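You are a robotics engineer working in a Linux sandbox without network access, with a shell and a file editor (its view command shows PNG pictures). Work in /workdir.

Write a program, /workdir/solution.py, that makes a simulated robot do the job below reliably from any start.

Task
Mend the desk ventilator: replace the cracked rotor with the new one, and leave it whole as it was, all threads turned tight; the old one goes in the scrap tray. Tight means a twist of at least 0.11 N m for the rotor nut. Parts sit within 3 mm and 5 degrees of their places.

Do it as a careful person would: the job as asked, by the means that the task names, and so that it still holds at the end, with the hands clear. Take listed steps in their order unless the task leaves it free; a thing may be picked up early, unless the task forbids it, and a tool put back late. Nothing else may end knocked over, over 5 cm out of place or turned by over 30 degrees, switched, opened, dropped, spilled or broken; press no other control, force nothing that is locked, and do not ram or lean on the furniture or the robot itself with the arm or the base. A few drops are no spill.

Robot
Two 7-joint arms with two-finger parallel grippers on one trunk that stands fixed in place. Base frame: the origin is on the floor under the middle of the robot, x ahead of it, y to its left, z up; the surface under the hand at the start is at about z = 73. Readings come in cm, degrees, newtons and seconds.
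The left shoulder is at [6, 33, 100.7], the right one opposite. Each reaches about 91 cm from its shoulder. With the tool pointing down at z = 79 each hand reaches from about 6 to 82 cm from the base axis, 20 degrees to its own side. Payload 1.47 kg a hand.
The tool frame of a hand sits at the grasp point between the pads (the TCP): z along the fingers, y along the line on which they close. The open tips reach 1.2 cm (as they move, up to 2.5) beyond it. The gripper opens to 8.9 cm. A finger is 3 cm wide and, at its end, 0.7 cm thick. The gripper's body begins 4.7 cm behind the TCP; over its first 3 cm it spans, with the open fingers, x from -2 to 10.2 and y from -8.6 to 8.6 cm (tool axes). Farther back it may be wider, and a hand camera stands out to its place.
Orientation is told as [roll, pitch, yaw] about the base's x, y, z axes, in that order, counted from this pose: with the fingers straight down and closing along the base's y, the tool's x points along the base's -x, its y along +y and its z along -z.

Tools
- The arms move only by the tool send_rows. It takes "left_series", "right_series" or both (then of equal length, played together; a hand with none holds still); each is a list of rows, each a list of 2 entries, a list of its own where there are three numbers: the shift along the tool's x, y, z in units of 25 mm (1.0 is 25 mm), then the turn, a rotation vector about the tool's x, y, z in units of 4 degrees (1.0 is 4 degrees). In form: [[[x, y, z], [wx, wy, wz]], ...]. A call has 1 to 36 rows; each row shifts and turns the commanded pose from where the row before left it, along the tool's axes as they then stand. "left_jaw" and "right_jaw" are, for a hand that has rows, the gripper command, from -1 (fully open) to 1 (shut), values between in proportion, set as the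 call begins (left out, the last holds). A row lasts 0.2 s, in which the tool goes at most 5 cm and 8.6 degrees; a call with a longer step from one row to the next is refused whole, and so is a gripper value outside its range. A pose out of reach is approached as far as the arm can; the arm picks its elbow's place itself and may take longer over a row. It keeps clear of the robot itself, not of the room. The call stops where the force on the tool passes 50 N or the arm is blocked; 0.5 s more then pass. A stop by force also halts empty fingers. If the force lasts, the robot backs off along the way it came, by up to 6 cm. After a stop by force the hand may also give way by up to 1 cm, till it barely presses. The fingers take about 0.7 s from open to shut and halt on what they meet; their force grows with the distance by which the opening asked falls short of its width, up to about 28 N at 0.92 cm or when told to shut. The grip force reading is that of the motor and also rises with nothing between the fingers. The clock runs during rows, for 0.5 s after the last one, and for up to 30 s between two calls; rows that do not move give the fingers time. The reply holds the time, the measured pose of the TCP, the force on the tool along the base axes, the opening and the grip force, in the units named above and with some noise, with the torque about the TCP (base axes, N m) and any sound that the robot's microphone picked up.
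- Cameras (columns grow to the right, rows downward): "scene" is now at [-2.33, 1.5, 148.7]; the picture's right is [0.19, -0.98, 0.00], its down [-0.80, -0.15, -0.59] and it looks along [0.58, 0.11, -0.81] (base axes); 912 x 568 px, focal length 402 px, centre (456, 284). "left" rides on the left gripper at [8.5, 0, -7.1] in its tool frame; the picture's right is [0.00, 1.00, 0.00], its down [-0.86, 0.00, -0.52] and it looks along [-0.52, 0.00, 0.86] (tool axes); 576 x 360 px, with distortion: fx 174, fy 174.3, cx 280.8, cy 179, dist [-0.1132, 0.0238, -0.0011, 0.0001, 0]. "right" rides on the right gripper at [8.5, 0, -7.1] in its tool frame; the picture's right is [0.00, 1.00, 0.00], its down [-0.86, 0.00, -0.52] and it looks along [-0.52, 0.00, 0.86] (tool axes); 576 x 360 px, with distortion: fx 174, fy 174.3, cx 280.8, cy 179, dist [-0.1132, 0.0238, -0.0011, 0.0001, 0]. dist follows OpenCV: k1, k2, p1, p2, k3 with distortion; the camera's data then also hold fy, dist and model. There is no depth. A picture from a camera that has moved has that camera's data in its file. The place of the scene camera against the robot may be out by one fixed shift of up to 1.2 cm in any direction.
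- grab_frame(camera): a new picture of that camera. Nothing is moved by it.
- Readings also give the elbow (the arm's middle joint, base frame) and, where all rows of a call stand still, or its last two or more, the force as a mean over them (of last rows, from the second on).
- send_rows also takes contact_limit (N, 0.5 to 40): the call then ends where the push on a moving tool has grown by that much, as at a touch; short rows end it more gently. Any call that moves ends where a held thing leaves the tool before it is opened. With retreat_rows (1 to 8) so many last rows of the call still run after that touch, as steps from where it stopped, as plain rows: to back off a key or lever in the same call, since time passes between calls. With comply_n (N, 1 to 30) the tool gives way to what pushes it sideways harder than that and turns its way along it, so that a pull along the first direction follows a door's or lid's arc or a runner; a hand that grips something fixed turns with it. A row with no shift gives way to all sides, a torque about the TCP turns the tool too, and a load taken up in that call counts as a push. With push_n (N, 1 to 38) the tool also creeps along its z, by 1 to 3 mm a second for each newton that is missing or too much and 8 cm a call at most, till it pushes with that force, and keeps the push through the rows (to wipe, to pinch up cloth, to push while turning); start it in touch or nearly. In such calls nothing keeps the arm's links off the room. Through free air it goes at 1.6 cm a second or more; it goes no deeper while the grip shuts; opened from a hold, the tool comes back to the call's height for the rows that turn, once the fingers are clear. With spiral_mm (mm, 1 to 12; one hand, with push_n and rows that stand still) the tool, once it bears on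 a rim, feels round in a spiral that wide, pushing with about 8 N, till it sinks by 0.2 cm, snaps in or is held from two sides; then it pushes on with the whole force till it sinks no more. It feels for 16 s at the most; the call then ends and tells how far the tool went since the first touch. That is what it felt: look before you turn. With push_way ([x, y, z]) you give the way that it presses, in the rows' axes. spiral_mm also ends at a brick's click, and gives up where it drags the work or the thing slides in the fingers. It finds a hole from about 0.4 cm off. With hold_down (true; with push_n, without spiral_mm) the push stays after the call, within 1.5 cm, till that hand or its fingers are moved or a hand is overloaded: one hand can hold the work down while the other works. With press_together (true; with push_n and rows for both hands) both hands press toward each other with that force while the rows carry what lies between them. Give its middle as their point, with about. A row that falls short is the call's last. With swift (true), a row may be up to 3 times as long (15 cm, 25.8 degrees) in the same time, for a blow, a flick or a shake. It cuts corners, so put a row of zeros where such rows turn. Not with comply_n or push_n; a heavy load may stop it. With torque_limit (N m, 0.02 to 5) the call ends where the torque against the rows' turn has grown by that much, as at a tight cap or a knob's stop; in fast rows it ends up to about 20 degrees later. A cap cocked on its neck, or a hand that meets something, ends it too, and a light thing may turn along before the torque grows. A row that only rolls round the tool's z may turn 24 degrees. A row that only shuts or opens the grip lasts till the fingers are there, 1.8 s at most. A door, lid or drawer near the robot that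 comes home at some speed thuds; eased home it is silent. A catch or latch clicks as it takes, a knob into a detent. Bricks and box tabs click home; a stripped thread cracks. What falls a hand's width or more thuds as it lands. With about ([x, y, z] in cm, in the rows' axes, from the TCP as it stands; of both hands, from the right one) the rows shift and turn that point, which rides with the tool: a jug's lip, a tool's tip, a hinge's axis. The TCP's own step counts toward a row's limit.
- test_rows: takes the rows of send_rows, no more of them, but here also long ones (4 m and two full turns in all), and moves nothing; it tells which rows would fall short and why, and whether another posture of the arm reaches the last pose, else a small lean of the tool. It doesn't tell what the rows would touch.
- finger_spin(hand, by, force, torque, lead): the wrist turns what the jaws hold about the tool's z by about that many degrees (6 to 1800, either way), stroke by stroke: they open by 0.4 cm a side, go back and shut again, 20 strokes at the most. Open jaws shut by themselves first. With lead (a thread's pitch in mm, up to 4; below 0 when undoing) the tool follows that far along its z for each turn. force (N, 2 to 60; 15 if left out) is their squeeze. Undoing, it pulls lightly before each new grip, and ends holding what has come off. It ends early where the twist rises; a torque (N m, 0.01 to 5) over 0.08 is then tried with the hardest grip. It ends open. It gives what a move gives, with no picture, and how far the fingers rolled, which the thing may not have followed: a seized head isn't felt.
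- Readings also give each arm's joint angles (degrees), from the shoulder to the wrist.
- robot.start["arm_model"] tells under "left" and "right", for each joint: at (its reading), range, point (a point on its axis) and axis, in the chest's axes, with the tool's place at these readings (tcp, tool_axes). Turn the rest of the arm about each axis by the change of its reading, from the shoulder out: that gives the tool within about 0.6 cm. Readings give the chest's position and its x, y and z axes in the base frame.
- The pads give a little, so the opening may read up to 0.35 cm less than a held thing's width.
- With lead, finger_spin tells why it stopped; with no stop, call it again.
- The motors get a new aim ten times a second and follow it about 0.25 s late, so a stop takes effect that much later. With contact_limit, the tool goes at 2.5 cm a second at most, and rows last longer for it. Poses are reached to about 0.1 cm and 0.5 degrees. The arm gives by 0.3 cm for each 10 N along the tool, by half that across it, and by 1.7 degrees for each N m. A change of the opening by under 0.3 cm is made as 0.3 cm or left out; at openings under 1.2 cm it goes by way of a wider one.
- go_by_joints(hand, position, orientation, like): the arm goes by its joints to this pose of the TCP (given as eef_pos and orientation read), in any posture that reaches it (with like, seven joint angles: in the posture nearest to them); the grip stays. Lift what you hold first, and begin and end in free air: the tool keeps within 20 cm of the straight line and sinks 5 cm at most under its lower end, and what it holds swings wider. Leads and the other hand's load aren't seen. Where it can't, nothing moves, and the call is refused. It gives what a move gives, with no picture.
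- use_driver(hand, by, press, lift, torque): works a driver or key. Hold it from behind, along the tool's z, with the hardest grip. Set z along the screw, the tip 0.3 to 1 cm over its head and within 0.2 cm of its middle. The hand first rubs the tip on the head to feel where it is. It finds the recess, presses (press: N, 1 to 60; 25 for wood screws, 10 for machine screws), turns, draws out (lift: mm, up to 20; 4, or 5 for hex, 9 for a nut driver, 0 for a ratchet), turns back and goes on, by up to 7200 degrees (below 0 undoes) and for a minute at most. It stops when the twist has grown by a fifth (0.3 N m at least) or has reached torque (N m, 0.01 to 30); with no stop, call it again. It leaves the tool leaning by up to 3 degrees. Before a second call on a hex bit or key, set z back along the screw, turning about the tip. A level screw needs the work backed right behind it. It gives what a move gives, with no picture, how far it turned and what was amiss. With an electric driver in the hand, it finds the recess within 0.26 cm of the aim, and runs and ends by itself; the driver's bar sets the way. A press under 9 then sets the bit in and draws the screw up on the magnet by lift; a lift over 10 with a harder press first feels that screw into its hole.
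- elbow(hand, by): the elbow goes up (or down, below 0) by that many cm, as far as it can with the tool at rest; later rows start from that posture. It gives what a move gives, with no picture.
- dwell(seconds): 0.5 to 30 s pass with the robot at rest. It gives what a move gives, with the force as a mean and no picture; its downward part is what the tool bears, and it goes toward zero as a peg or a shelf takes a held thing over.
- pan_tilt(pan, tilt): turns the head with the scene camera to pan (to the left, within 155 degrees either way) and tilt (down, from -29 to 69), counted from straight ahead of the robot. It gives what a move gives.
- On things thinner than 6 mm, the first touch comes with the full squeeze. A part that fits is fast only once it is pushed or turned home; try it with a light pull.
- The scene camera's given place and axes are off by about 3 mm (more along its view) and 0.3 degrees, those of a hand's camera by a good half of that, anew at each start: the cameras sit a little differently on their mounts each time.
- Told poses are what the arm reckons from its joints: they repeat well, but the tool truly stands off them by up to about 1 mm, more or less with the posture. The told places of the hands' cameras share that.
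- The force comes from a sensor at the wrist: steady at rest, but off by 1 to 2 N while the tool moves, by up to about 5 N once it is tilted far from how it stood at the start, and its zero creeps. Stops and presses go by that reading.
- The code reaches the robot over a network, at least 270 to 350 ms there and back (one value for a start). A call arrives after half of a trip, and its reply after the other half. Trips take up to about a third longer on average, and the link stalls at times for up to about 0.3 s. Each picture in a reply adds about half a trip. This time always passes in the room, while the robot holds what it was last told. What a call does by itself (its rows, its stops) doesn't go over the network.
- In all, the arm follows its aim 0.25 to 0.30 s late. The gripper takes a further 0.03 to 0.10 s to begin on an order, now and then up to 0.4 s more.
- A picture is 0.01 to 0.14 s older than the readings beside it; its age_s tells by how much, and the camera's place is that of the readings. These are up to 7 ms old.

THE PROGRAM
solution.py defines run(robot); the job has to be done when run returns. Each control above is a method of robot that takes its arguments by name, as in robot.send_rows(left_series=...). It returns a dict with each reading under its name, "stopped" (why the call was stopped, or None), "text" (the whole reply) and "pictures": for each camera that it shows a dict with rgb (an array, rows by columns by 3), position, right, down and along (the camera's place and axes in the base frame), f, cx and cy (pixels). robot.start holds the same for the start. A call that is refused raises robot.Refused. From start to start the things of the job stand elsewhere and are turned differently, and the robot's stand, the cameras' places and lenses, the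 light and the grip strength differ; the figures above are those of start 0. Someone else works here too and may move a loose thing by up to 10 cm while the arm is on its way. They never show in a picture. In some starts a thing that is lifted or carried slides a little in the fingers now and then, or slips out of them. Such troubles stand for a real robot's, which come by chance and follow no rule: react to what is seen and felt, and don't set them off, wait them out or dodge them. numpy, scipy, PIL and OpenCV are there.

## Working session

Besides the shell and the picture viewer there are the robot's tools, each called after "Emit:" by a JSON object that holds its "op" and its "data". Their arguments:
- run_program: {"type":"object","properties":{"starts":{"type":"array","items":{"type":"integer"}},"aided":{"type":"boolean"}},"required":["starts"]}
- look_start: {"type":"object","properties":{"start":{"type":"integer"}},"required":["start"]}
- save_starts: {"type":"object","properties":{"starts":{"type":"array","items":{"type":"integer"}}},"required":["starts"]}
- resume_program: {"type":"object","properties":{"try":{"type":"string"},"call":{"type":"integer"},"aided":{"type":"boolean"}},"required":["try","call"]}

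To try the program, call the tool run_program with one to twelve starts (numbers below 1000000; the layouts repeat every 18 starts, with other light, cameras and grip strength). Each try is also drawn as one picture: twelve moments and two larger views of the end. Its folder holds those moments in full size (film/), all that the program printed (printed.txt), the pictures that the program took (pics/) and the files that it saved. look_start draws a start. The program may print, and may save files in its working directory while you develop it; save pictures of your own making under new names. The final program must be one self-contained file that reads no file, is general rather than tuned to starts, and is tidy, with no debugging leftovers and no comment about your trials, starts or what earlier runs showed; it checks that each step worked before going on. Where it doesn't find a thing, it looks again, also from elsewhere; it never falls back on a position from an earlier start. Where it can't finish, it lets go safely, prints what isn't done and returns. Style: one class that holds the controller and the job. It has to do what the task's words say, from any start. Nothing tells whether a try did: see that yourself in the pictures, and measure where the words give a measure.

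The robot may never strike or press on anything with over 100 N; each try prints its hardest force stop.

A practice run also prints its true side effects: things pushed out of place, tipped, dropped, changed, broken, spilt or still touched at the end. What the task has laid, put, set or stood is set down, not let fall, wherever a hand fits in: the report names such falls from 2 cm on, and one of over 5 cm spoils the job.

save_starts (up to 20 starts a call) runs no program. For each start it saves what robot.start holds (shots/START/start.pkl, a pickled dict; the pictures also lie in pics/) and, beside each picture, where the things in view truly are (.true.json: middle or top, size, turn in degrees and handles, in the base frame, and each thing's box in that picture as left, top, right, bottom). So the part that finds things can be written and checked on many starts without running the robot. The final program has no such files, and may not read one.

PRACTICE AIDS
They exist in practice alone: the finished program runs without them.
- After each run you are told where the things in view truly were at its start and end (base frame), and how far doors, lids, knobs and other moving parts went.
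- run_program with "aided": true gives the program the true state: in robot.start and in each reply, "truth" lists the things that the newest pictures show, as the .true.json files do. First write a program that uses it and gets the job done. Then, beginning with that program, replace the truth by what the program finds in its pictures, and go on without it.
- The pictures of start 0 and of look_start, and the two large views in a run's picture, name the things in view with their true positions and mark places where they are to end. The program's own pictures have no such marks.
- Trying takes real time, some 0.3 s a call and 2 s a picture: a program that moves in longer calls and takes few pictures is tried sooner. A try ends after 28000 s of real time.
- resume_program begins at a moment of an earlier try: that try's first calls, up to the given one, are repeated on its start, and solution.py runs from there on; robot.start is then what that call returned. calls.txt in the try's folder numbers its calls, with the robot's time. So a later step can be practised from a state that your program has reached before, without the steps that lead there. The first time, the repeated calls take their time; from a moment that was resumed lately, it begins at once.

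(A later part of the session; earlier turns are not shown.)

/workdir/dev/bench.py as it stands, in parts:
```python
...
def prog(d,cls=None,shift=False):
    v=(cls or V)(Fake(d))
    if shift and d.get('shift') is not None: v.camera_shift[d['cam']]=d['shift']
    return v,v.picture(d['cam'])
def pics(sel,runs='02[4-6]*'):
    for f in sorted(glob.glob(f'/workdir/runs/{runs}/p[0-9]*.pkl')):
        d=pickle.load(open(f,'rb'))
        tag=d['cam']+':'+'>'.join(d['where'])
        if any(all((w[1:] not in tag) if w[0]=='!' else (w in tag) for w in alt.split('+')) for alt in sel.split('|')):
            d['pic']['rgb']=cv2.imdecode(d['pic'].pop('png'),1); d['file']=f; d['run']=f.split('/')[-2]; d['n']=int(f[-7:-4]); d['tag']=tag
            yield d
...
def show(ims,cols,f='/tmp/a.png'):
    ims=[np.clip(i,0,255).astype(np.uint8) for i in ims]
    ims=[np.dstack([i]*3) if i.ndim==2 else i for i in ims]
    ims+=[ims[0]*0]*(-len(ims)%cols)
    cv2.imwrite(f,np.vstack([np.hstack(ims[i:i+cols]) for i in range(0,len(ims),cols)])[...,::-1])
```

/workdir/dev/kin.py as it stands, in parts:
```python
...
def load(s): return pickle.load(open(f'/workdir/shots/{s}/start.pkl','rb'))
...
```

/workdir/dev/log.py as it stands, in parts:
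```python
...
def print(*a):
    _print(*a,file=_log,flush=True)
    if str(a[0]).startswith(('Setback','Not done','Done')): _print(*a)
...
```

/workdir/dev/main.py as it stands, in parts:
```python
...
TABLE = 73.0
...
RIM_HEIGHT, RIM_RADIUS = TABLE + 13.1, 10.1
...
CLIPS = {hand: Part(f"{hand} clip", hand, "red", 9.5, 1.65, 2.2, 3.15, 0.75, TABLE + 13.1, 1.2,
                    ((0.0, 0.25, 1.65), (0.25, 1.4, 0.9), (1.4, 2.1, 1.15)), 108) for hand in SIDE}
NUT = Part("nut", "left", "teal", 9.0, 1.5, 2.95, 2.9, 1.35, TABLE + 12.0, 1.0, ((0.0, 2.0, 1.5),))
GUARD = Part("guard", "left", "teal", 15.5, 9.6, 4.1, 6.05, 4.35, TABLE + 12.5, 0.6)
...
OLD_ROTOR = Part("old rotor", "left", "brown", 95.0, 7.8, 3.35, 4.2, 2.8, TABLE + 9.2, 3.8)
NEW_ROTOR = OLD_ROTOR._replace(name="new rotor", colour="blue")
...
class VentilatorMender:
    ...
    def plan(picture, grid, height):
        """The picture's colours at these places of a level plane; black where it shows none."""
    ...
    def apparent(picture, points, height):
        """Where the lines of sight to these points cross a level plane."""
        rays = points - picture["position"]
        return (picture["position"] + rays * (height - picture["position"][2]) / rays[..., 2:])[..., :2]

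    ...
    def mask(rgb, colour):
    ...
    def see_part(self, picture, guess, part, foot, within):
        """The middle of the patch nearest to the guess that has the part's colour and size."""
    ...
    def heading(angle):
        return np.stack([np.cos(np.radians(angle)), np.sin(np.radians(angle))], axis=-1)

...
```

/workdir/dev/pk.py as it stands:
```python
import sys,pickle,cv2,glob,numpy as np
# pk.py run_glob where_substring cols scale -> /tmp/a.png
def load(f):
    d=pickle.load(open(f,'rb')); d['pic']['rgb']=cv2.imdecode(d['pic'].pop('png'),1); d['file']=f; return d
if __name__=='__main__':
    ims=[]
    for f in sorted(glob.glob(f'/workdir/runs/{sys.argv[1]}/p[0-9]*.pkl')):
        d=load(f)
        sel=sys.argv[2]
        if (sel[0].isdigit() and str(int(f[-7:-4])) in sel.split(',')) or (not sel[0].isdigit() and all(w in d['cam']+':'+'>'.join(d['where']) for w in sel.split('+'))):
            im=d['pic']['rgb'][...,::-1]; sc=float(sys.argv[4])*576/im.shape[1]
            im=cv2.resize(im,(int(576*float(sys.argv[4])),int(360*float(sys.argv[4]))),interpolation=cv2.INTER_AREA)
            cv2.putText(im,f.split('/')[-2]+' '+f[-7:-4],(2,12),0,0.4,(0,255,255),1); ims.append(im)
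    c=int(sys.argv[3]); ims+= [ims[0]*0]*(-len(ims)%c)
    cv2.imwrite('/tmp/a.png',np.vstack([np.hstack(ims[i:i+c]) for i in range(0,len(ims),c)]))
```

```bash
cd /workdir && sed -n 800,1130p dev/main.py; cat dev/t12.py dev/bench.py dev/log.py
```

```text
    def see_handle(self, picture, guess, part, foot, within):
        """Where a part is gripped: the middle of its patch, or the bore in a rotor's hub."""
        place = self.see_part(picture, guess, part, foot, within)
        if place is None or "rotor" not in part.name:
            return place
        bore, contrast = self.see_bore(picture, place, foot + part.mark, within=2.2, ring=0.8)
        return bore if contrast > 0.3 else None

    def see_bore(self, picture, guess, height, within, ring):
        """The dot near the guess that differs most from a ring round it, and by how much it is darker."""
        grid = self.grid(guess, within, 0.05)
        around = np.concatenate([[[0, 0]], ring * self.heading(np.arange(0, 360, 45))])
        light = [ndimage.gaussian_filter(np.log(self.plan(picture, grid + aside, height).max(axis=-1) + 8), 3)
                 for aside in around]
        contrast = np.min(light[1:], axis=0) - light[0]
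        return grid[np.unravel_index(contrast.argmax(), contrast.shape)], contrast.max()

    def see_mark(self, pictures, guess, part, foot):
        """Where the lines of sight to a part from two pictures meet."""
        places = [self.see_handle(picture, guess, part, foot, within=12.0) for picture in pictures]
        if any(place is None for place in places):
            return None
        eyes = np.array([picture["position"] for picture in pictures])
        ways = np.column_stack([places, [foot + part.mark] * 2]) - eyes
        lengths = np.linalg.lstsq(ways.T * [1, -1], eyes[1] - eyes[0], rcond=None)[0]
        first, second = eyes + lengths[:, None] * ways
        return (first + second) / 2 if np.linalg.norm(first - second) < 1.0 else None

    def see_face(self, pictures, place, part):
        """A wide part's place, foot and top: upside down, a guard's knob is low and a rotor's blades are high."""
        mark = self.see_mark(pictures, place, part, TABLE)
        raised = 0.0 if mark is None else mark[2] - part.mark - TABLE
        if raised > 1.0:
            return mark[:2], TABLE + raised, UP
        if raised < -1.5:
            return mark[:2], TABLE, DOWN
        if part.name == NEW_ROTOR.name:
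            eye = pictures[1]["position"]
            blades = self.see_part(pictures[1], place, part, TABLE, within=4.0)
            spread = np.linalg.norm(place - eye[:2]) / np.linalg.norm(blades - eye[:2])
            if (eye[2] - TABLE - part.mark) * (spread - 1) < 1.2:
                return place, TABLE, DOWN
        return place, TABLE, UP

    def see_lie(self, pictures, place, part):
        """A small part's place, foot and top: the way of lying that suits all pictures best."""
        lies = [(0, 0), (180, 0)] + [(part.tilt, way) for way in range(0, 360, 10)]
        turns = Rotation.from_euler("yz", lies, degrees=True).as_matrix()
        scores = np.zeros(len(lies))
        for picture in pictures:
            patch = self.see_part(picture, place, part, TABLE, within=1.5)
            if patch is not None:
                fits, middles = zip(*self.match_outlines(picture, patch, part, turns))
                scores += fits
        best = scores.argmax()
        return middles[best] if best else place, TABLE, turns[best][:, 2]

    def match_outlines(self, picture, patch, part, turns):
        """For each turn of a part, how well its outline and its bore suit the patch, and where it then lies."""
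        height, half, cell = TABLE + part.mark, 3.0, 0.05
        grid = self.grid(patch, half, cell)
        seen = ndimage.binary_fill_holes(self.mask(self.plan(picture, grid, height), part.colour))
        circle = self.heading(np.arange(0, 360, 15))
        drums = np.array([[(*(radius * way), level - 1.0) for way in circle for level in (bottom, top)]
                          for bottom, top, radius in part.shape])

        def outline(points):
            drawn = np.zeros(seen.shape, np.uint8)
            for drum in (self.apparent(picture, points, height) - patch + half) / cell:
                cv2.fillConvexPoly(drawn, cv2.convexHull(np.int32(drum[:, ::-1].round())), 1)
            return drawn > 0

        for turn in turns:
            points, top = drums @ turn.T, turn[:, 2]
            middle = np.append(patch, TABLE - points[..., 2].min())
            middle[:2] += patch - grid[outline(points + middle)].mean(axis=0)
            drawn = outline(points + middle)
            fit = (drawn & seen).sum() / (drawn | seen).sum()
            mouth = middle - top
            sight = picture["position"] - mouth
            if sight @ top < -0.3 * np.linalg.norm(sight):
                contrast = self.see_bore(picture, mouth[:2], mouth[2], within=0.4, ring=0.5)[1]
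                fit += 0.06 if contrast > 0.15 else -0.06
            yield fit, middle[:2]

    def see_rim(self, picture, guess):
        """The middle of the ventilator's rim, from its outer edge on the camera's side."""
        ways = self.heading(self.bearing_of(-picture["down"]) + np.arange(-110, 111, 2))
        middles = self.grid(guess, 11.0, 0.25).reshape(-1, 1, 2)
        inner, outer = (self.plan(picture, middles + (RIM_RADIUS + beyond) * ways[::2], RIM_HEIGHT).min(axis=-1)
                        for beyond in (-0.2, 0.35))
        step = np.mean(np.clip(np.log((inner + 8) / (outer + 8)), -0.6, 0.6) * (outer > 0), axis=1)
        middle = middles[step.argmax(), 0]
        radii = RIM_RADIUS + np.arange(-0.8, 0.8, 0.02)
        for _ in range(2):
            white = self.plan(picture, middle + radii[:, None, None] * ways, RIM_HEIGHT).min(axis=-1)
            slope = ndimage.gaussian_filter(white, (6, 0.7), order=(1, 0), mode="nearest")
            edge = radii[20:-20][slope[20:-20].argmin(axis=0)]
            fit = least_squares(lambda circle: ways @ circle[:2] + circle[2] - edge, [0, 0, RIM_RADIUS],
                                loss="cauchy", f_scale=0.05)
            middle = middle + fit.x[:2]
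        return middle if step.max() > 0.2 and np.mean(abs(fit.fun) < 0.1) > 0.4 else None

    def see_lug(self, picture, centre):
        """The bearing of the left lug, bare or with its clip on: it is redder than the table behind it."""
        angles, radii = np.arange(45, 135, 0.2), np.arange(10.5, 11.6, 0.1)
        light = np.log(self.plan(picture, centre + radii[:, None, None] * self.heading(angles), RIM_HEIGHT) + 8)
        level = np.median(light[..., 0] - 0.7 * light[..., 1], axis=0)
        labels, count = ndimage.label(level > np.percentile(level, 35) + 0.15)
        spans = [angles[labels == label] for label in range(1, count + 1)]
        bearings = [span.mean() for span in spans if 11 < np.ptp(span) < 22]
        if not bearings and self.bearing is None:
            raise RuntimeError("the ventilator's lug is not in sight")
        return min(bearings, key=lambda bearing: abs(bearing - (self.bearing or 90)), default=self.bearing)

    def see_tray(self, picture, guess, within):
        """The middle of the best match to a dark square of the tray's size."""
        cell, margin = 0.2, 16.0
        grid = self.grid(guess, within + margin, cell)
        dark = np.float32(self.mask(self.plan(picture, grid, TRAY_RIM), "dark"))
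        offsets = self.grid((0, 0), margin, cell)
        best = np.full(2, -1.0)
        for angle in range(0, 90, 5):
            beyond = abs(offsets @ self.heading(np.array([angle, angle + 90])).T).max(axis=-1) - TRAY_WIDTH / 2
            inside, around = beyond < 0, (beyond >= 0) & (beyond < 2.0)
            pattern = np.float32(inside / inside.sum() - around / around.sum())
            best = np.maximum(cv2.matchTemplate(dark, pattern, cv2.TM_CCORR), best if angle else -1)
        peak = np.array(np.unravel_index(best.argmax(), best.shape))
        return guess - within + peak * cell if best.max() > 0.5 else None

    # ---------------------------------------------------------------- geometry

    def peg(self, hand):
        return self.centre + SIDE[hand] * PEG_RADIUS * self.heading(self.bearing) + self.peg_shift[hand]

    @staticmethod
    def heading(angle):
        return np.stack([np.cos(np.radians(angle)), np.sin(np.radians(angle))], axis=-1)

    @staticmethod
    def bearing_of(way):
        return np.degrees(np.arctan2(way[1], way[0]))

    @staticmethod
    def between(first, second):
        return abs((first - second + 180) % 360 - 180)

    def toward_shoulder(self, hand, place):
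        """The yaw at which the wrist joint is centred over a place."""
        return SIDE[hand] * (SIDE[hand] * self.bearing_of(np.subtract(SHOULDER[hand], place[:2])) % 360)

    @staticmethod
    def strain(hand, places, span):
        """How far places lie outside a band round the arm's best reach, or across on the other side."""
        off_reach = abs(np.linalg.norm(places - SHOULDER[hand], axis=-1) - 49.5)
        return np.maximum(0, np.maximum(off_reach, -SIDE[hand] * places[..., 1] - 5.0) - span)

    @staticmethod
    def lean_for(place):
        """How far the left tool has to lean to reach a place."""
        beyond = np.linalg.norm(place - SHOULDER["left"]) - 68.0
        return np.degrees(np.arcsin(np.clip(beyond / 24.0, 0, 0.58)))

    def aside(self, part, place, yaw, lean):
        """Where a leaning tool stands to have a small part between its fingertips."""
        return place + bool(part.shape) * np.sign(lean) * self.heading(yaw)

    def stance(self, part, place, hands, leans, wanted=None):
        """The hand, yaw and lean that reach a part on the table with ease and keep off everything else."""
        def cost(choice):
            hand, yaw, lean = choice
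            axes = self.axes(yaw, lean)
            point = np.append(self.aside(part, place, yaw, lean), TABLE + part.grip)
            swept = point + (HAND - np.linspace(0, ENTRY, 8)[:, None, None] * UP) @ axes.T
            spots, heights = swept[..., :2], swept[..., 2] - TABLE
            off_lugs = np.min([np.linalg.norm(spots - self.peg(side), axis=-1) for side in SIDE], axis=0)
            off_axis = np.minimum(np.linalg.norm(spots - self.centre, axis=-1), off_lugs + RIM_RADIUS - LUG_RADIUS)
            lack = 3 * max(0.0, np.max(np.interp(heights, *OUTLINE) + 1.5 - off_axis))
            lack += max(0.0, spots[..., 1].max() - max(self.centre[1] + 35.0, place[1] + 7.0))
            lack += self.strain(hand, point[:2] - 24.0 * axes[:2, 2], 17.0)
            if part.shape and self.chart is not None:
                weights = np.interp(heights[0], (3.0, 6.0, 13.0), (2.0, 0.12, 0.0))
                lack += np.clip(0.3 - self.room(spots[0]), 0.0, 2.0) @ weights
            lack += sum(abs(np.prod(np.diag(axes.T @ missed))) ** 10 for spot, missed in self.misses
                        if np.linalg.norm(spot - point) < ENTRY)
            usual = SIDE[hand] * min(abs(YAW[hand]), abs(self.toward_shoulder(hand, place)) + 120)
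            askew = self.between(yaw, usual if wanted is None else wanted)
            return lack + abs(lean) / 20 + askew / 200 + 0.5 * (hand != part.hand)
        return min(((hand, SIDE[hand] * yaw, lean) for hand in hands for lean in leans for yaw in range(0, 331, 15)
                    if abs(yaw - abs(self.toward_shoulder(hand, place))) < 160), key=cost)

    @classmethod
    def axes(cls, yaw, lean=0.0, toward=None):
        """The tool's axes, pointing down, with the wrist leaning toward a bearing (the yaw's own)."""
        hinge = np.append(cls.heading((yaw if toward is None else toward) + 90), 0)
        turn = Rotation.from_rotvec(np.radians(lean) * hinge) * Rotation.from_euler("z", yaw, degrees=True)
        return turn.as_matrix() * [-1, 1, -1]

    def pose(self, hand):
        turn = Rotation.from_euler("xyz", self.state[hand + "_orientation"], degrees=True)
        return np.array(self.state[hand + "_eef_pos"], float), turn.as_matrix() * [-1, 1, -1]

    # ---------------------------------------------------------------- moving

    def call(self, control, **arguments):
        self.state = getattr(self.robot, control)(**arguments)
        for hand in filter(self.held.get, SIDE):
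            self.check_grip(hand, self.held[hand])

    def send(self, hand, rows, **options):
        self.call("send_rows", **{hand + "_series": rows}, **options)

    def jaw(self, hand, gap):
        if abs(self.state[hand + "_finger_gap"] - gap) > 0.3:
            self.send(hand, [STILL], **{hand + "_jaw": 1 - gap / 4.44})

    def move(self, hand, point, axes=None, step=2.5, **options):
        """Go straight to a pose; only a move with a contact limit may be stopped short."""
        start, frame = self.pose(hand)
        way = np.subtract(point, start)
        turn = Rotation.from_matrix(frame.T @ (frame if axes is None else axes)).as_rotvec()
        count = int(min(36, max(1, np.ceil(np.linalg.norm(way) / step), np.ceil(np.linalg.norm(turn) / 0.11))))
        rows = [[(way @ frame @ Rotation.from_rotvec(turn * i / count).as_matrix() / count / 2.5).tolist(),
                 (np.degrees(turn) / count / 4).tolist()] for i in range(count)]
        self.send(hand, rows, **options)
        if self.state["stopped"] and "contact_limit" not in options:
            self.yaw[hand] = None
            raise RuntimeError(self.state["stopped"])

    def shift(self, hand, up, step):
        self.move(hand, self.pose(hand)[0] + [0, 0, up], step=step)

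    def back_off(self, hand, distance):
        point, axes = self.pose(hand)
        self.move(hand, point - distance * axes[:, 2], step=1.0)

    def approach(self, hand, point):
        """Go to a point near the work, ready to stop at a touch."""
        if np.linalg.norm(self.pose(hand)[0] - point) > 0.25:
            self.move(hand, point, self.aim[hand], step=0.5, contact_limit=8)
            if self.state["stopped"]:
                raise RuntimeError(f"the {hand} hand met something on its way")

    def settle(self, hand, point):
        """Approach a point and take out what is left of the error."""
        self.approach(hand, point)
        for _ in range(2):
            error = np.subtract(point, self.pose(hand)[0])
            if np.linalg.norm(error) > 1.0:
                raise RuntimeError(f"the {hand} hand does not reach its place")
            if np.linalg.norm(error[:2]) < 0.06:
                break
            self.move(hand, point - 0.3 * error)

    def touch(self, hand, lowest):
        self.move(hand, (*self.pose(hand)[0][:2], lowest), step=0.2, contact_limit=2.5)
        if not self.state["stopped"]:
            raise RuntimeError("nothing was felt under the hand")

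    def rise(self, hand):
        """Go up to carrying height; what reaches in under the ventilator's rim is drawn out first."""
        if self.pressing[hand] and not self.held[hand]:
            self.release(hand)
        self.ease(hand)
        point, axes = self.pose(hand)
        if point[2] < RIM_HEIGHT - 2.5:
            out = point[:2] - self.centre
            reach = max(ENTRY * np.linalg.norm(axes[:2, 2]), self.held[hand].radius if self.held[hand] else 0)
            lack = (PEG_RADIUS + LUG_RADIUS + reach) / np.linalg.norm(out) - 1
            if lack > 0:
                self.move(hand, point + np.append(lack * out, 4.0), step=1.0)
        up = CARRY - self.pose(hand)[0][2]
        if up > 1.0:
            self.shift(hand, up, step=2.0)

    def travel(self, hand, place, yaw, lean=0.0, stay_low=False):
        """Go over a place at carrying height; a wide turn of the wrist is made at the resting place."""
        if self.yaw[hand] is None or abs(yaw - self.yaw[hand]) > 50:
            self.rest(hand)
            self.swing(hand, yaw)
        self.yaw[hand], self.aim[hand] = yaw, self.axes(yaw, lean)
        if np.linalg.norm(self.pose(hand)[0][:2] - place) > 1.0:
            self.rise(hand)
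        elif stay_low:
            return
        self.move(hand, (*place, np.clip(self.pose(hand)[0][2], CARRY, CARRY + 2)), self.aim[hand])

    def at_rest(self, hand):
        return np.linalg.norm(self.pose(hand)[0] - REST[hand]) < 1.0

    def rest(self, hand):
        """Go to the resting place; by the joints if the posture is unknown or the elbow would swing out."""
        if not self.at_rest(hand):
            self.rise(hand)
            shoulder_turn, _, arm_twist = self.state[hand + "_joint angles"][:3]
            if self.yaw[hand] is not None and max(shoulder_turn, abs(arm_twist)) < 50:
                self.move(hand, REST[hand], self.axes(self.yaw[hand]))
                return
            self.yaw[hand] = None
            try:
                self.swing(hand, YAW[hand])
            except self.robot.Refused:
                self.move(hand, REST[hand], self.axes(self.bearing_of(self.pose(hand)[1][:, 1]) - 90))
                self.swing(hand, YAW[hand])

    def swing(self, hand, yaw):
        """Take up a yaw at the resting place, with the elbow up and the wrist well within its range."""
        if yaw != self.yaw[hand] or not self.at_rest(hand):
            middle = abs(self.toward_shoulder(hand, REST[hand]))
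            self.call("go_by_joints", hand=hand, position=list(REST[hand]),
                      orientation=[0, 0, (yaw + 180) % 360 - 180],
                      like=[180 - middle, -16, 0, 122, 0, 75, SIDE[hand] * yaw - middle])
            self.yaw[hand] = yaw


def run(robot):
    VentilatorMender(robot).run()
from bench import *
from main import *
import collections
def degrade(d,rng):
    im=np.float32(d['pic']['rgb']); s=rng.uniform(0.3,1.2); gain=rng.uniform(0.6,1.5); gam=rng.uniform(0.85,1.18); sat=rng.uniform(0.85,1.15); nz=rng.uniform(1,6); cast=rng.uniform(-1,1)
    im=cv2.GaussianBlur(im,(0,0),s); m=im.mean(-1,keepdims=True); im=np.maximum(m+sat*(im-m),0)
    im=100*(im/100)**gam*gain*np.exp(cast*np.array([0.25,0,-0.2]))+rng.normal(0,nz,im.shape)
    return dict(d,pic=dict(d['pic'],rgb=np.clip(im,0,255).astype(np.uint8))),np.round([s,gain,gam,sat,nz,cast],2).tolist()
def tests(d,v,p,prev):
    w=d['where']; step=w[0]; cam=d['cam']; v.centre=d['centre']; v.bearing=90.; v.view=p; v.places=d['places']
    here=None if cam=='scene' else v.pose(cam)[0][:2]
    hand=cam if cam!='scene' else ('left' if np.linalg.norm(v.places.get('left clip',np.zeros(2))-(v.centre if v.centre is not None else 0))>14 else 'right')
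    part={'fit_new_rotor':NEW_ROTOR,'fit_nut':NUT,'fit_guard':GUARD,'take_guard_off':GUARD}.get(step,CLIPS[hand])
    if step=='find_ventilator' and cam=='scene': yield 'fan',v.see_part(p,WORKSPACE[0],GUARD,GUARD.seat,32.)
    elif 'survey' in w:
        v.bearing=None
        try: yield 'lug',np.array([v.see_lug(p,here)/10])
        except RuntimeError: yield 'lug',None
        if step in('unscrew_nut','scrap_old_rotor','fit_new_rotor','fit_nut'):
            for q in (NUT,OLD_ROTOR,NEW_ROTOR): yield 'shaft '+step+' '+q.name,np.array([1.*v.on_shaft(q)])
    elif 'look_into_tray' in w:
        t=v.see_tray(p,d['tray'],11.); yield 'tray',t
        if t is not None: yield 'in tray',v.see_part(p,t,OLD_ROTOR,TRAY_FLOOR,2.5)
    elif 'find_tray' in w: yield 'tray '+cam,v.see_tray(p,v.centre+(5,15),35.)
    elif 'find_loose' in w:
        if cam=='scene': yield 'scene '+part.name,v.see_part(p,v.places.get(part.name,v.centre),part,TABLE,45.)
        else:
            q=v.see_handle(p,here,part,TABLE,12.); yield w[-1]+' '+part.name,q
            if part.shape and 'measure' in w and q is not None and prev: yield 'lie '+part.name,v.see_lie((prev,p),q,part)[2]
    elif 'measure' in w and (cam=='right' or 'sight' in w): yield 'seated '+part.name,v.see_part(p,here,part,part.seat,1.5)
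    elif 'free_place' in w: v.draw_chart(p,False); yield 'chart',np.array([v.chart.max()/5])
rng=np.random.default_rng(int(sys.argv[2])); N=collections.Counter(); B=collections.Counter(); prev={}; tray=None
for d in pics(':',sys.argv[1]):
    d['tray']=tray; v,p=prog(d,shift=True); ref=dict(tests(d,v,p,prev.get(-1))); prev[-1]=p
    if ref.get('tray scene') is not None: tray=ref['tray scene']
    for j in range(2):
        e,par=degrade(d,np.random.default_rng(hash((int(d['run'][9:]),j,len(d['cam']),int(sys.argv[2])))%2**31)); v,p=prog(e,shift=True); got=dict(tests(e,v,p,prev.get(j))); prev[j]=p
        for k,a in ref.items():
            b=got.get(k); N[k]+=1
            if (a is None)!=(b is None) or a is not None and np.linalg.norm(a-b)>(0.15 if k.startswith(('measure','seated','lug')) else 0.8):
                B[k]+=1; print(d['run'],d['n'],k,None if a is None else a.round(1),None if b is None else b.round(1),par)
print({k:(B[k],N[k]) for k in N if B[k]})
import sys,glob,pickle,cv2,numpy as np,importlib.util
sys.path.insert(0,'/workdir/dev')
from pk import load
def mod(f='/workdir/dev/main.py'):
    sp=importlib.util.spec_from_file_location('m',f); m=importlib.util.module_from_spec(sp); sp.loader.exec_module(m); return m
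M=mod(); V=M.VentilatorMender
class Fake:
    Refused=Exception
    def __init__(s,d): s.start=d['state']; s.d=d
    def grab_frame(s,camera): return dict(s.start,pictures={camera:s.d['pic']})
def prog(d,cls=None,shift=False):
    v=(cls or V)(Fake(d))
    if shift and d.get('shift') is not None: v.camera_shift[d['cam']]=d['shift']
    return v,v.picture(d['cam'])
def pics(sel,runs='02[4-6]*'):
    for f in sorted(glob.glob(f'/workdir/runs/{runs}/p[0-9]*.pkl')):
        d=pickle.load(open(f,'rb'))
        tag=d['cam']+':'+'>'.join(d['where'])
        if any(all((w[1:] not in tag) if w[0]=='!' else (w in tag) for w in alt.split('+')) for alt in sel.split('|')):
            d['pic']['rgb']=cv2.imdecode(d['pic'].pop('png'),1); d['file']=f; d['run']=f.split('/')[-2]; d['n']=int(f[-7:-4]); d['tag']=tag
            yield d
def true(d,name,near=None):
    out=[]
    for t in d['truth'] or []:
        if t['name']==name:
            c=np.array(t.get('centre') or t['top'],float)
            if name.endswith('rotor'): c[:2]-=0.6*V.heading(t['yaw'])
            out.append((c,t))
    if not out: return None,None
    return min(out,key=lambda o:0 if near is None else np.linalg.norm(o[0][:2]-np.array(near)[:2]))
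def show(ims,cols,f='/tmp/a.png'):
    ims=[np.clip(i,0,255).astype(np.uint8) for i in ims]
    ims=[np.dstack([i]*3) if i.ndim==2 else i for i in ims]
    ims+=[ims[0]*0]*(-len(ims)%cols)
    cv2.imwrite(f,np.vstack([np.hstack(ims[i:i+cols]) for i in range(0,len(ims),cols)])[...,::-1])


import pickle, sys
_log=open('log.txt','w'); _print=print
def print(*a):
    _print(*a,file=_log,flush=True)
    if str(a[0]).startswith(('Setback','Not done','Done')): _print(*a)
NAMES={'left clip':'guard clip','right clip':'guard clip','guard':'front guard','nut':'rotor nut','old rotor':'cracked rotor','new rotor':'new rotor'}
class Logged(VentilatorMender):
    n=0; truth=None; ncall=0
    def __init__(s, robot):
        super().__init__(robot); s.known={}; s.note(robot.start)
    def note(s, r):
        if not r.get('truth'): return
        new=r['truth']; keep=[]
        for t in s.truth or []:
            same=[n for n in new if n['name']==t['name']]
            if not same or (t['name']=='guard clip' and len(same)==1 and abs(same[0]['centre'][1]-t['centre'][1])>8): keep.append(t)
        s.truth=new+keep
    def true_xy(s, name, near=None):
        out=[]
        for t in s.truth or []:
            if t['name']==name:
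                c=np.array(t.get('centre') or t['top'],float)
                if 'rotor' in name and 'nut' not in name: c[:2]-=0.6*s.heading(t['yaw'])
                out.append((c,t))
        if not out: return None,None
        return min(out,key=lambda o:0 if near is None else np.linalg.norm(o[0][:2]-near[:2]))
    def call(s, control, **a):
        s.state=getattr(s.robot,control)(**a); s.ncall+=1; s.note(s.state)
        L=s.state; h=a.get('hand') or ('right' if 'right_series' in a else 'left')
        fr=[f.name for f in __import__('traceback').extract_stack()[:-1] if f.name not in('send','call','move','run','attempt','<module>') and hasattr(s,f.name)]
        opts={k:v for k,v in a.items() if k in('push_n','spiral_mm','by','torque')}
        extra=[l[:110] for l in L['text'].split('\n') if not l.startswith(('t:','left_','right_','chest','head','left joints','right joints','stops so'))]
        extra=['TOUCH' if 'changed by as much' in l else l for l in extra]
        p=s.held[h]; inh=''
        if p and s.truth:
            c,t=s.true_xy(NAMES[p.name],s.pose(h)[0])
            if c is not None: inh=' inhand %s tilt %s'%(np.round((c-s.pose(h)[0])@s.pose(h)[1],2).tolist(),t.get('tilt'))
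        print(f"#{s.ncall} {L['t']} {'>'.join(fr)} {h[0]} {opts or ''} p={L[h+'_eef_pos']} o={L[h+'_orientation']} F={L[h+'_force']} Tz={L[h+'_wrist_torque'][2]} gap={L[h+'_finger_gap']} J={[round(j) for j in L[h+'_joint angles']]} E={round(L[h+'_elbow'][1])}{inh} {extra or ''}".replace(', ',','))
        for hand in filter(s.held.get, SIDE): s.check_grip(hand, s.held[hand])
    def picture(s, camera):
        real=s.robot
        class Tap:
            def grab_frame(_, camera):
                s.reply=real.grab_frame(camera=camera); return s.reply
        s.robot=Tap()
        try: pic=super().picture(camera)
        finally: s.robot=real
        s.ncall+=1; s.note(s.reply); s.n+=1
        fr=[f.name for f in __import__('traceback').extract_stack()[:-1] if f.name not in('run','attempt','<module>') and hasattr(s,f.name)]
        raw=dict(s.reply['pictures'][camera]); rgb=raw.pop('rgb')
        raw['png']=cv2.imencode('.png',rgb)[1]
        pickle.dump(dict(pic=raw,cam=camera,where=fr,truth=s.reply.get('truth'),shift=s.camera_shift.get(camera),centre=s.centre,places=s.places,state={k:v for k,v in s.state.items() if k not in('pictures','truth','arm_model')}),open(f'p{s.n:03d}.pkl','wb'))
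        print(f"#{s.ncall} PIC {s.n} {camera} {'>'.join(fr)}")
        for t in s.reply.get('truth') or []:
            if t['name']=='guard clip':
                old=s.known.setdefault('clips',[]); c=np.array(t['centre'])
                if not any(np.linalg.norm(o-c)<0.3 for o in old[-3:]): print('      CLIP',t['centre'],t['tilt']); old.append(c)
                continue
            if 'centre' not in t and t['name']!='scrap': continue
            c=np.array(t.get('centre') or t['top']); k=t['name']
            if k in NAMES.values() or k in('scrap','desk ventilator'):
                o=s.known.get(k)
                if o is not None and (np.linalg.norm(o[0]-c)>0.25 or (k=='desk ventilator' and abs(o[1]-t['yaw'])>1)): print('      CHANGED',k,o[0].tolist(),o[1],'->',c.tolist(),t['yaw'],t.get('tilt'))
                s.known[k]=(c,t['yaw'])
        return pic
    def see_lie(s,pictures,place,part):
        m,foot,top=super().see_lie(pictures,place,part)
        c,t=s.true_xy(NAMES[part.name],place)
        print('      LIE',part.name,m.round(2),top.round(2),'true',None if c is None else (c.tolist(),t['tilt'],t['yaw']))
        return m,foot,top
    def see_face(s,pictures,place,part):
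        r=super().see_face(pictures,place,part); c,t=s.true_xy(NAMES[part.name],place)
        print('      FACE',part.name,r,'true',None if c is None else (c.tolist(),t.get('tilt'))); return r
    def see_mark(s,pictures,guess,part,foot):
        m=super().see_mark(pictures,guess,part,foot); c,t=s.true_xy(NAMES[part.name],guess)
        print('      MARK',part.name,None if m is None else m.round(2),'true',None if c is None else (c.tolist(),t.get('tilt'))); return m
    def find_loose(s,part,leans):
        f=super().find_loose(part,leans); c,t=s.true_xy(NAMES[part.name],f.place)
        print('      FIND',part.name,f.hand,round(f.yaw),f.lean,f.place.round(2),round(f.foot,2),np.round(f.top,1),'true',None if c is None else (c.tolist(),t.get('tilt'))); return f
Main=Logged
def run(robot):
    Main(robot).run()
```

```bash
cd /workdir/dev && ls ../runs | tail -40 | tr '\n' ' ' && nproc && cat > t13.py <<'EOF'
from bench import *
from main import *
import collections
def degrade(d,rng):
    im=np.float32(d['pic']['rgb']); s=rng.uniform(0.3,1.2); gain=rng.uniform(0.6,1.5); gam=rng.uniform(0.85,1.18); sat=rng.uniform(0.85,1.15); nz=rng.uniform(1,6); cast=rng.uniform(-1,1)
    im=cv2.GaussianBlur(im,(0,0),s); m=im.mean(-1,keepdims=True); im=np.maximum(m+sat*(im-m),0)
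    im=100*(im/100)**gam*gain*np.exp(cast*np.array([0.25,0,-0.2]))+rng.normal(0,nz,im.shape)
    return dict(d,pic=dict(d['pic'],rgb=np.clip(im,0,255).astype(np.uint8)))
rng=np.random.default_rng(0); out=[]
class Any(V):
    def lies_on_table(s,*a): return True
for d in pics('find_loose',sys.argv[1]):
    step=d['where'][0]
    if step not in('fit_new_rotor','fit_nut','fit_guard'): continue
    for j in range(3):
        v,p=prog(degrade(d,rng) if j else d,Any,shift=True); v.centre=d['centre']; v.places=d['places']
        for part in (NUT,GUARD):
            if part.name not in v.places or np.linalg.norm(v.places[part.name]-v.centre)<12: continue
            q=v.see_part(p,v.places[part.name],part,TABLE,2.5)
            if q is None: continue
            rings=q+np.arange(2.7,5.8,0.2)[:,None,None]*v.heading(np.arange(0,360,4))
            rgb=v.plan(p,rings,TABLE+part.mark)
            # as seen by the other test
            other=GUARD if part is NUT else NUT
            q2=v.apparent(p,np.append(q,TABLE+part.mark),TABLE+other.mark)
            rgb2=v.plan(p,q2+np.arange(2.7,5.8,0.2)[:,None,None]*v.heading(np.arange(0,360,4)),TABLE+other.mark)
            out.append(dict(run=d['run'],n=d['n'],cam=d['cam'],j=j,part=part.name,own=rgb,other=rgb2,step=step))
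pickle.dump(out,open('/tmp/rings_%s.pkl'%sys.argv[2],'wb')); print(len(out))
EOF
(python t13.py '053_*' a & python t13.py '033_*' b & python t13.py '02[4-9]_*' c & wait)
```

```text
037_start8 037_start9 038_start13 039_start13 040_start4 041_start7 042_start9 043_start7 044_start0 045_start6 046_start12 047_start0 047_start1 047_start10 047_start11 047_start13 047_start14 047_start15 047_start2 047_start3 047_start4 047_start5 047_start8 048_start0 049_start13 050_start1 051_start8 052_start5 053_start28 053_start29 053_start30 053_start31 053_start32 053_start33 053_start36 053_start37 053_start38 053_start39 053_start40 053_start41 2
376
515Traceback (most recent call last):
  File "/workdir/dev/t13.py", line 16, in <module>
    v,p=prog(degrade(d,rng) if j else d,Any,shift=True); v.centre=d['centre']; v.places=d['places']
                                                                  ~^^^^^^^^^^
KeyError: 'centre'
```

```bash
cd /workdir/dev && cat > t14.py <<'EOF'
from bench import *
import collections
D=sum((pickle.load(open(f'/tmp/rings_{k}.pkl','rb')) for k in 'ab'),[])
def green(rgb):
    r,g,b=np.moveaxis(np.log(rgb+8),-1,0); return g-(r+b)/2
F={'frac':lambda x:V.mask(x,'table').mean(),
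   'frac_in':lambda x:V.mask(x[:6],'table').mean(),
   'g17':lambda x:(V.mask(x,'table')&(green(cv2.blur(x,(3,3)))>0.15)).mean(),
   'g17_in':lambda x:(V.mask(x[:6],'table')&(green(cv2.blur(x[:6],(3,3)))>0.15)).mean(),
   'medg':lambda x:np.median(green(cv2.blur(x,(9,3)))),
   'medlight':lambda x:np.median(cv2.blur(x,(9,3)).min(-1)),
   'wide':lambda x:V.mask(cv2.blur(x,(9,5)),'table').mean(),
   }
for name,f in F.items():
    for cam in('scene','left'):
        for j in (0,1):
            s=''
            for part in('nut','guard'):
                v=[f(d[k]) for d in D for k in('own','other') if d['cam']==cam and d['part']==part and bool(d['j'])==bool(j) and d[k].any(-1).all()]
                s+=f' {part} {np.percentile(v,[0,2,50,98,100]).round(2)}'
            print(name,cam,j,s)
EOF
python t14.py
```

```text
frac scene 0  nut [0.77 0.83 1.   1.   1.  ] guard [0.   0.   0.04 0.42 0.71]
frac scene 1  nut [0.72 0.81 1.   1.   1.  ] guard [0.   0.   0.08 0.61 0.8 ]
frac left 0  nut [0.45 0.5  0.97 1.   1.  ] guard [0.01 0.01 0.14 0.44 0.54]
frac left 1  nut [0.4  0.51 0.97 1.   1.  ] guard [0.   0.01 0.16 0.66 0.99]
frac_in scene 0  nut [0.79 0.82 1.   1.   1.  ] guard [0.   0.   0.04 0.25 0.51]
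frac_in scene 1  nut [0.72 0.83 1.   1.   1.  ] guard [0.   0.   0.09 0.49 0.67]
frac_in left 0  nut [0.42 0.57 1.   1.   1.  ] guard [0.   0.   0.16 0.45 0.56]
frac_in left 1  nut [0.38 0.56 1.   1.   1.  ] guard [0.   0.   0.2  0.63 0.96]
g17 scene 0  nut [0.69 0.71 1.   1.   1.  ] guard [0.   0.   0.   0.04 0.08]
g17 scene 1  nut [0.58 0.68 0.99 1.   1.  ] guard [0.   0.   0.   0.11 0.13]
g17 left 0  nut [0.04 0.09 0.95 1.   1.  ] guard [0.   0.   0.01 0.24 0.38]
g17 left 1  nut [0.05 0.14 0.92 1.   1.  ] guard [0.   0.   0.02 0.2  0.33]
g17_in scene 0  nut [0.74 0.75 1.   1.   1.  ] guard [0.   0.   0.   0.04 0.05]
g17_in scene 1  nut [0.58 0.74 1.   1.   1.  ] guard [0.   0.   0.01 0.11 0.13]
g17_in left 0  nut [0.08 0.13 1.   1.   1.  ] guard [0.   0.   0.03 0.24 0.29]
g17_in left 1  nut [0.07 0.19 0.97 1.   1.  ] guard [0.   0.   0.04 0.27 0.34]
medg scene 0  nut [0.2  0.2  0.22 0.23 0.23] guard [0.03 0.04 0.06 0.09 0.11]
medg scene 1  nut [0.17 0.19 0.22 0.24 0.24] guard [-0.01  0.01  0.06  0.11  0.11]
medg left 0  nut [0.09 0.1  0.19 0.21 0.22] guard [0.04 0.04 0.07 0.11 0.14]
medg left 1  nut [0.07 0.1  0.19 0.21 0.22] guard [-0.    0.02  0.06  0.11  0.13]
medlight scene 0  nut [34.38 34.68 49.37 53.98 55.18] guard [ 60.13  64.16  89.78 107.5  108.38]
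medlight scene 1  nut [29.21 34.56 48.18 53.25 53.87] guard [ 55.56  58.71  87.79 111.8  121.88]
medlight left 0  nut [41.16 53.49 60.67 83.62 93.32] guard [ 56.19  59.66  81.25 119.76 134.69]
medlight left 1  nut [40.01 53.11 60.62 84.42 92.5 ] guard [ 56.53  60.13  83.36 130.36 156.62]
wide scene 0  nut [0.74 0.88 1.   1.   1.  ] guard [0.   0.   0.01 0.36 0.79]
wide scene 1  nut [0.72 0.85 1.   1.   1.  ] guard [0.   0.   0.03 0.65 0.91]
wide left 0  nut [0.42 0.51 0.96 1.   1.  ] guard [0.   0.   0.1  0.46 0.55]
wide left 1  nut [0.36 0.48 0.96 1.   1.  ] guard [0.   0.   0.11 0.73 1.  ]
```

```bash
cd /workdir/dev && cat >> t14.py <<'EOF'
print()
for d in sorted([d for d in D if d['part']=='nut' and d['j']==0 and d['own'].any(-1).all()],key=lambda d:F['frac_in'](d['own']))[:8]: print(d['run'],d['n'],d['step'],round(F['frac_in'](d['own']),2))
for d in sorted([d for d in D if d['part']=='guard' and d['j']==0 and d['own'].any(-1).all()],key=lambda d:-F['frac'](d['own']))[:8]: print(d['run'],d['n'],d['step'],round(F['frac'](d['own']),2))
EOF
python t14.py | tail -16; cat mp.py
```

```text
033_start26 26 fit_new_rotor 0.5
033_start25 25 fit_new_rotor 0.59
033_start22 25 fit_new_rotor 0.59
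033_start22 26 fit_new_rotor 0.6
053_start38 26 fit_new_rotor 0.65
033_start26 25 fit_new_rotor 0.65
053_start38 30 fit_new_rotor 0.69
033_start20 24 fit_new_rotor 0.7
053_start33 24 fit_new_rotor 0.71
053_start33 37 fit_guard 0.5
033_start22 25 fit_new_rotor 0.48
053_start33 26 fit_new_rotor 0.44
033_start22 26 fit_new_rotor 0.44
053_start33 34 fit_guard 0.42
053_start33 29 fit_nut 0.39
053_start33 31 fit_nut 0.38
import sys,cv2,numpy as np
sys.path.insert(0,'/workdir/dev')
from pk import load
# mp.py cols width run:pic[:x0,y0,x1,y1] ... -> /tmp/a.png
cols,W=int(sys.argv[1]),int(sys.argv[2]); ims=[]
for a in sys.argv[3:]:
    r,n,*c=a.split(':'); im=load(f'/workdir/runs/{r}/p{int(n):03d}.pkl')['pic']['rgb'][...,::-1]
    if c: x0,y0,x1,y1=map(int,c[0].split(',')); im=im[y0:y1,x0:x1]
    im=cv2.resize(np.ascontiguousarray(im),(W,W*5//8),interpolation=cv2.INTER_CUBIC); cv2.putText(im,f'{r} {n}',(2,12),0,0.45,(0,255,255),1); ims.append(im)
ims+=[ims[0]*0]*(-len(ims)%cols)
cv2.imwrite('/tmp/a.png',np.vstack([np.hstack(ims[i:i+cols]) for i in range(0,len(ims),cols)]))
```

```bash
cd /workdir/dev && python mp.py 2 576 033_start26:26 033_start22:25 053_start33:37 053_start38:30
```

```text
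(no output)
```

View /tmp/a.png

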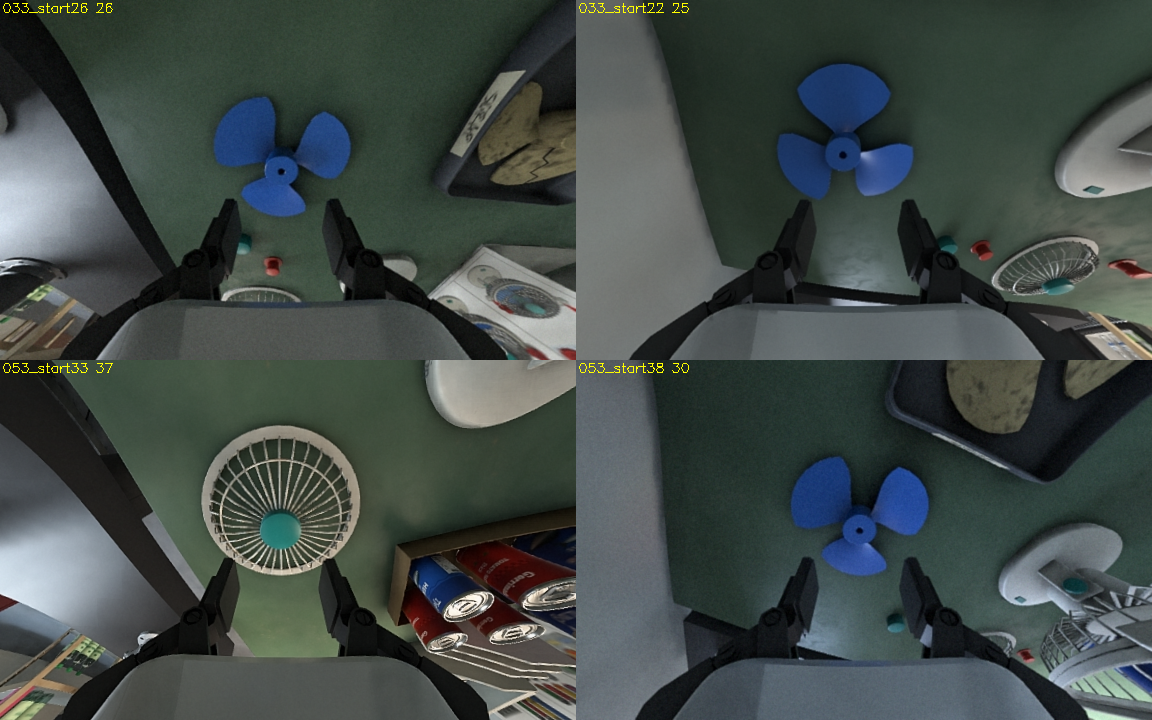

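```bash
cd /workdir/dev && cat > t15.py <<'EOF'
from bench import *
from main import *
import collections
class Tap(V):
    def lies_on_table(s,picture,point,part):
        def bare(radii):
            rings = point[:2] + radii[:, None, None] * s.heading(np.arange(0, 360, 4))
            return s.mask(s.plan(picture, rings, point[2]), "table").mean()
        if s.top is part:
            fan=np.linalg.norm(s.apparent(picture, point, RIM_HEIGHT) - s.centre) < 12.5
            i=bare(part.radius * np.arange(0.3, 0.6, 0.05)); o=bare(part.radius + np.arange(1.2, 2.4, 0.2))
            if not fan and i>=0.6 and o>(0.45 if part.shape else 0.25):
                near=[k for k,q in s.places.items() if np.linalg.norm(q-s.apparent(picture,point,74.3))<3]
                if near!=['nut']: print(s.d['run'],s.d['n'],s.d['cam'],part.name,point.round(1),round(i,2),round(o,2),near)
        return True
for d in pics('scene|find_loose',sys.argv[1]):
    if d['centre'] is None: continue
    v,p=prog(d,Tap,shift=True); v.centre=d['centre']; v.places=d['places']; v.d=d
    for part in (NUT,GUARD,NEW_ROTOR,OLD_ROTOR,CLIPS['left']):
        v.top=part; v.see_part(p,v.centre-(15,0),part,TABLE,45.)
EOF
(python t15.py '053_*' > /tmp/o1 & python t15.py '033_*' > /tmp/o2 & wait); cat /tmp/o1 /tmp/o2 | head -60; cat /tmp/o1 /tmp/o2 | wc -l
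```

```text
053_start28 20 scene guard [35.   8.3 77.4] 0.84 0.85 []
053_start28 21 left guard [37.1  8.1 77.4] 0.87 0.69 []
053_start31 32 scene guard [29.3 10.5 77.4] 1.0 0.92 []
053_start31 33 left guard [30.6 11.5 77.4] 1.0 0.52 []
053_start31 36 scene guard [29.3 10.5 77.4] 1.0 0.92 []
053_start31 37 left guard [30.6 11.5 77.4] 1.0 0.53 []
053_start33 18 scene guard [40.2 -7.8 77.4] 0.87 0.97 ['guard']
053_start33 20 scene guard [40.2 -7.8 77.4] 0.72 0.91 ['guard']
053_start33 24 scene guard [40.2 -7.8 77.4] 0.69 0.91 ['guard']
9
```

```bash
cd /workdir/dev && cat > t16.py <<'EOF'
from bench import *
ims=[]
for d in pics('scene','053_start33'):
    if d['n'] in (18,24):
        v,p=prog(d); ims+=[cv2.resize(d['pic']['rgb'],(608,378)),cv2.resize(np.uint8(v.mask(p['rgb'],'table')*255),(608,378))]
show(ims,2)
EOF
python t16.py
```

```text
(no output)
```

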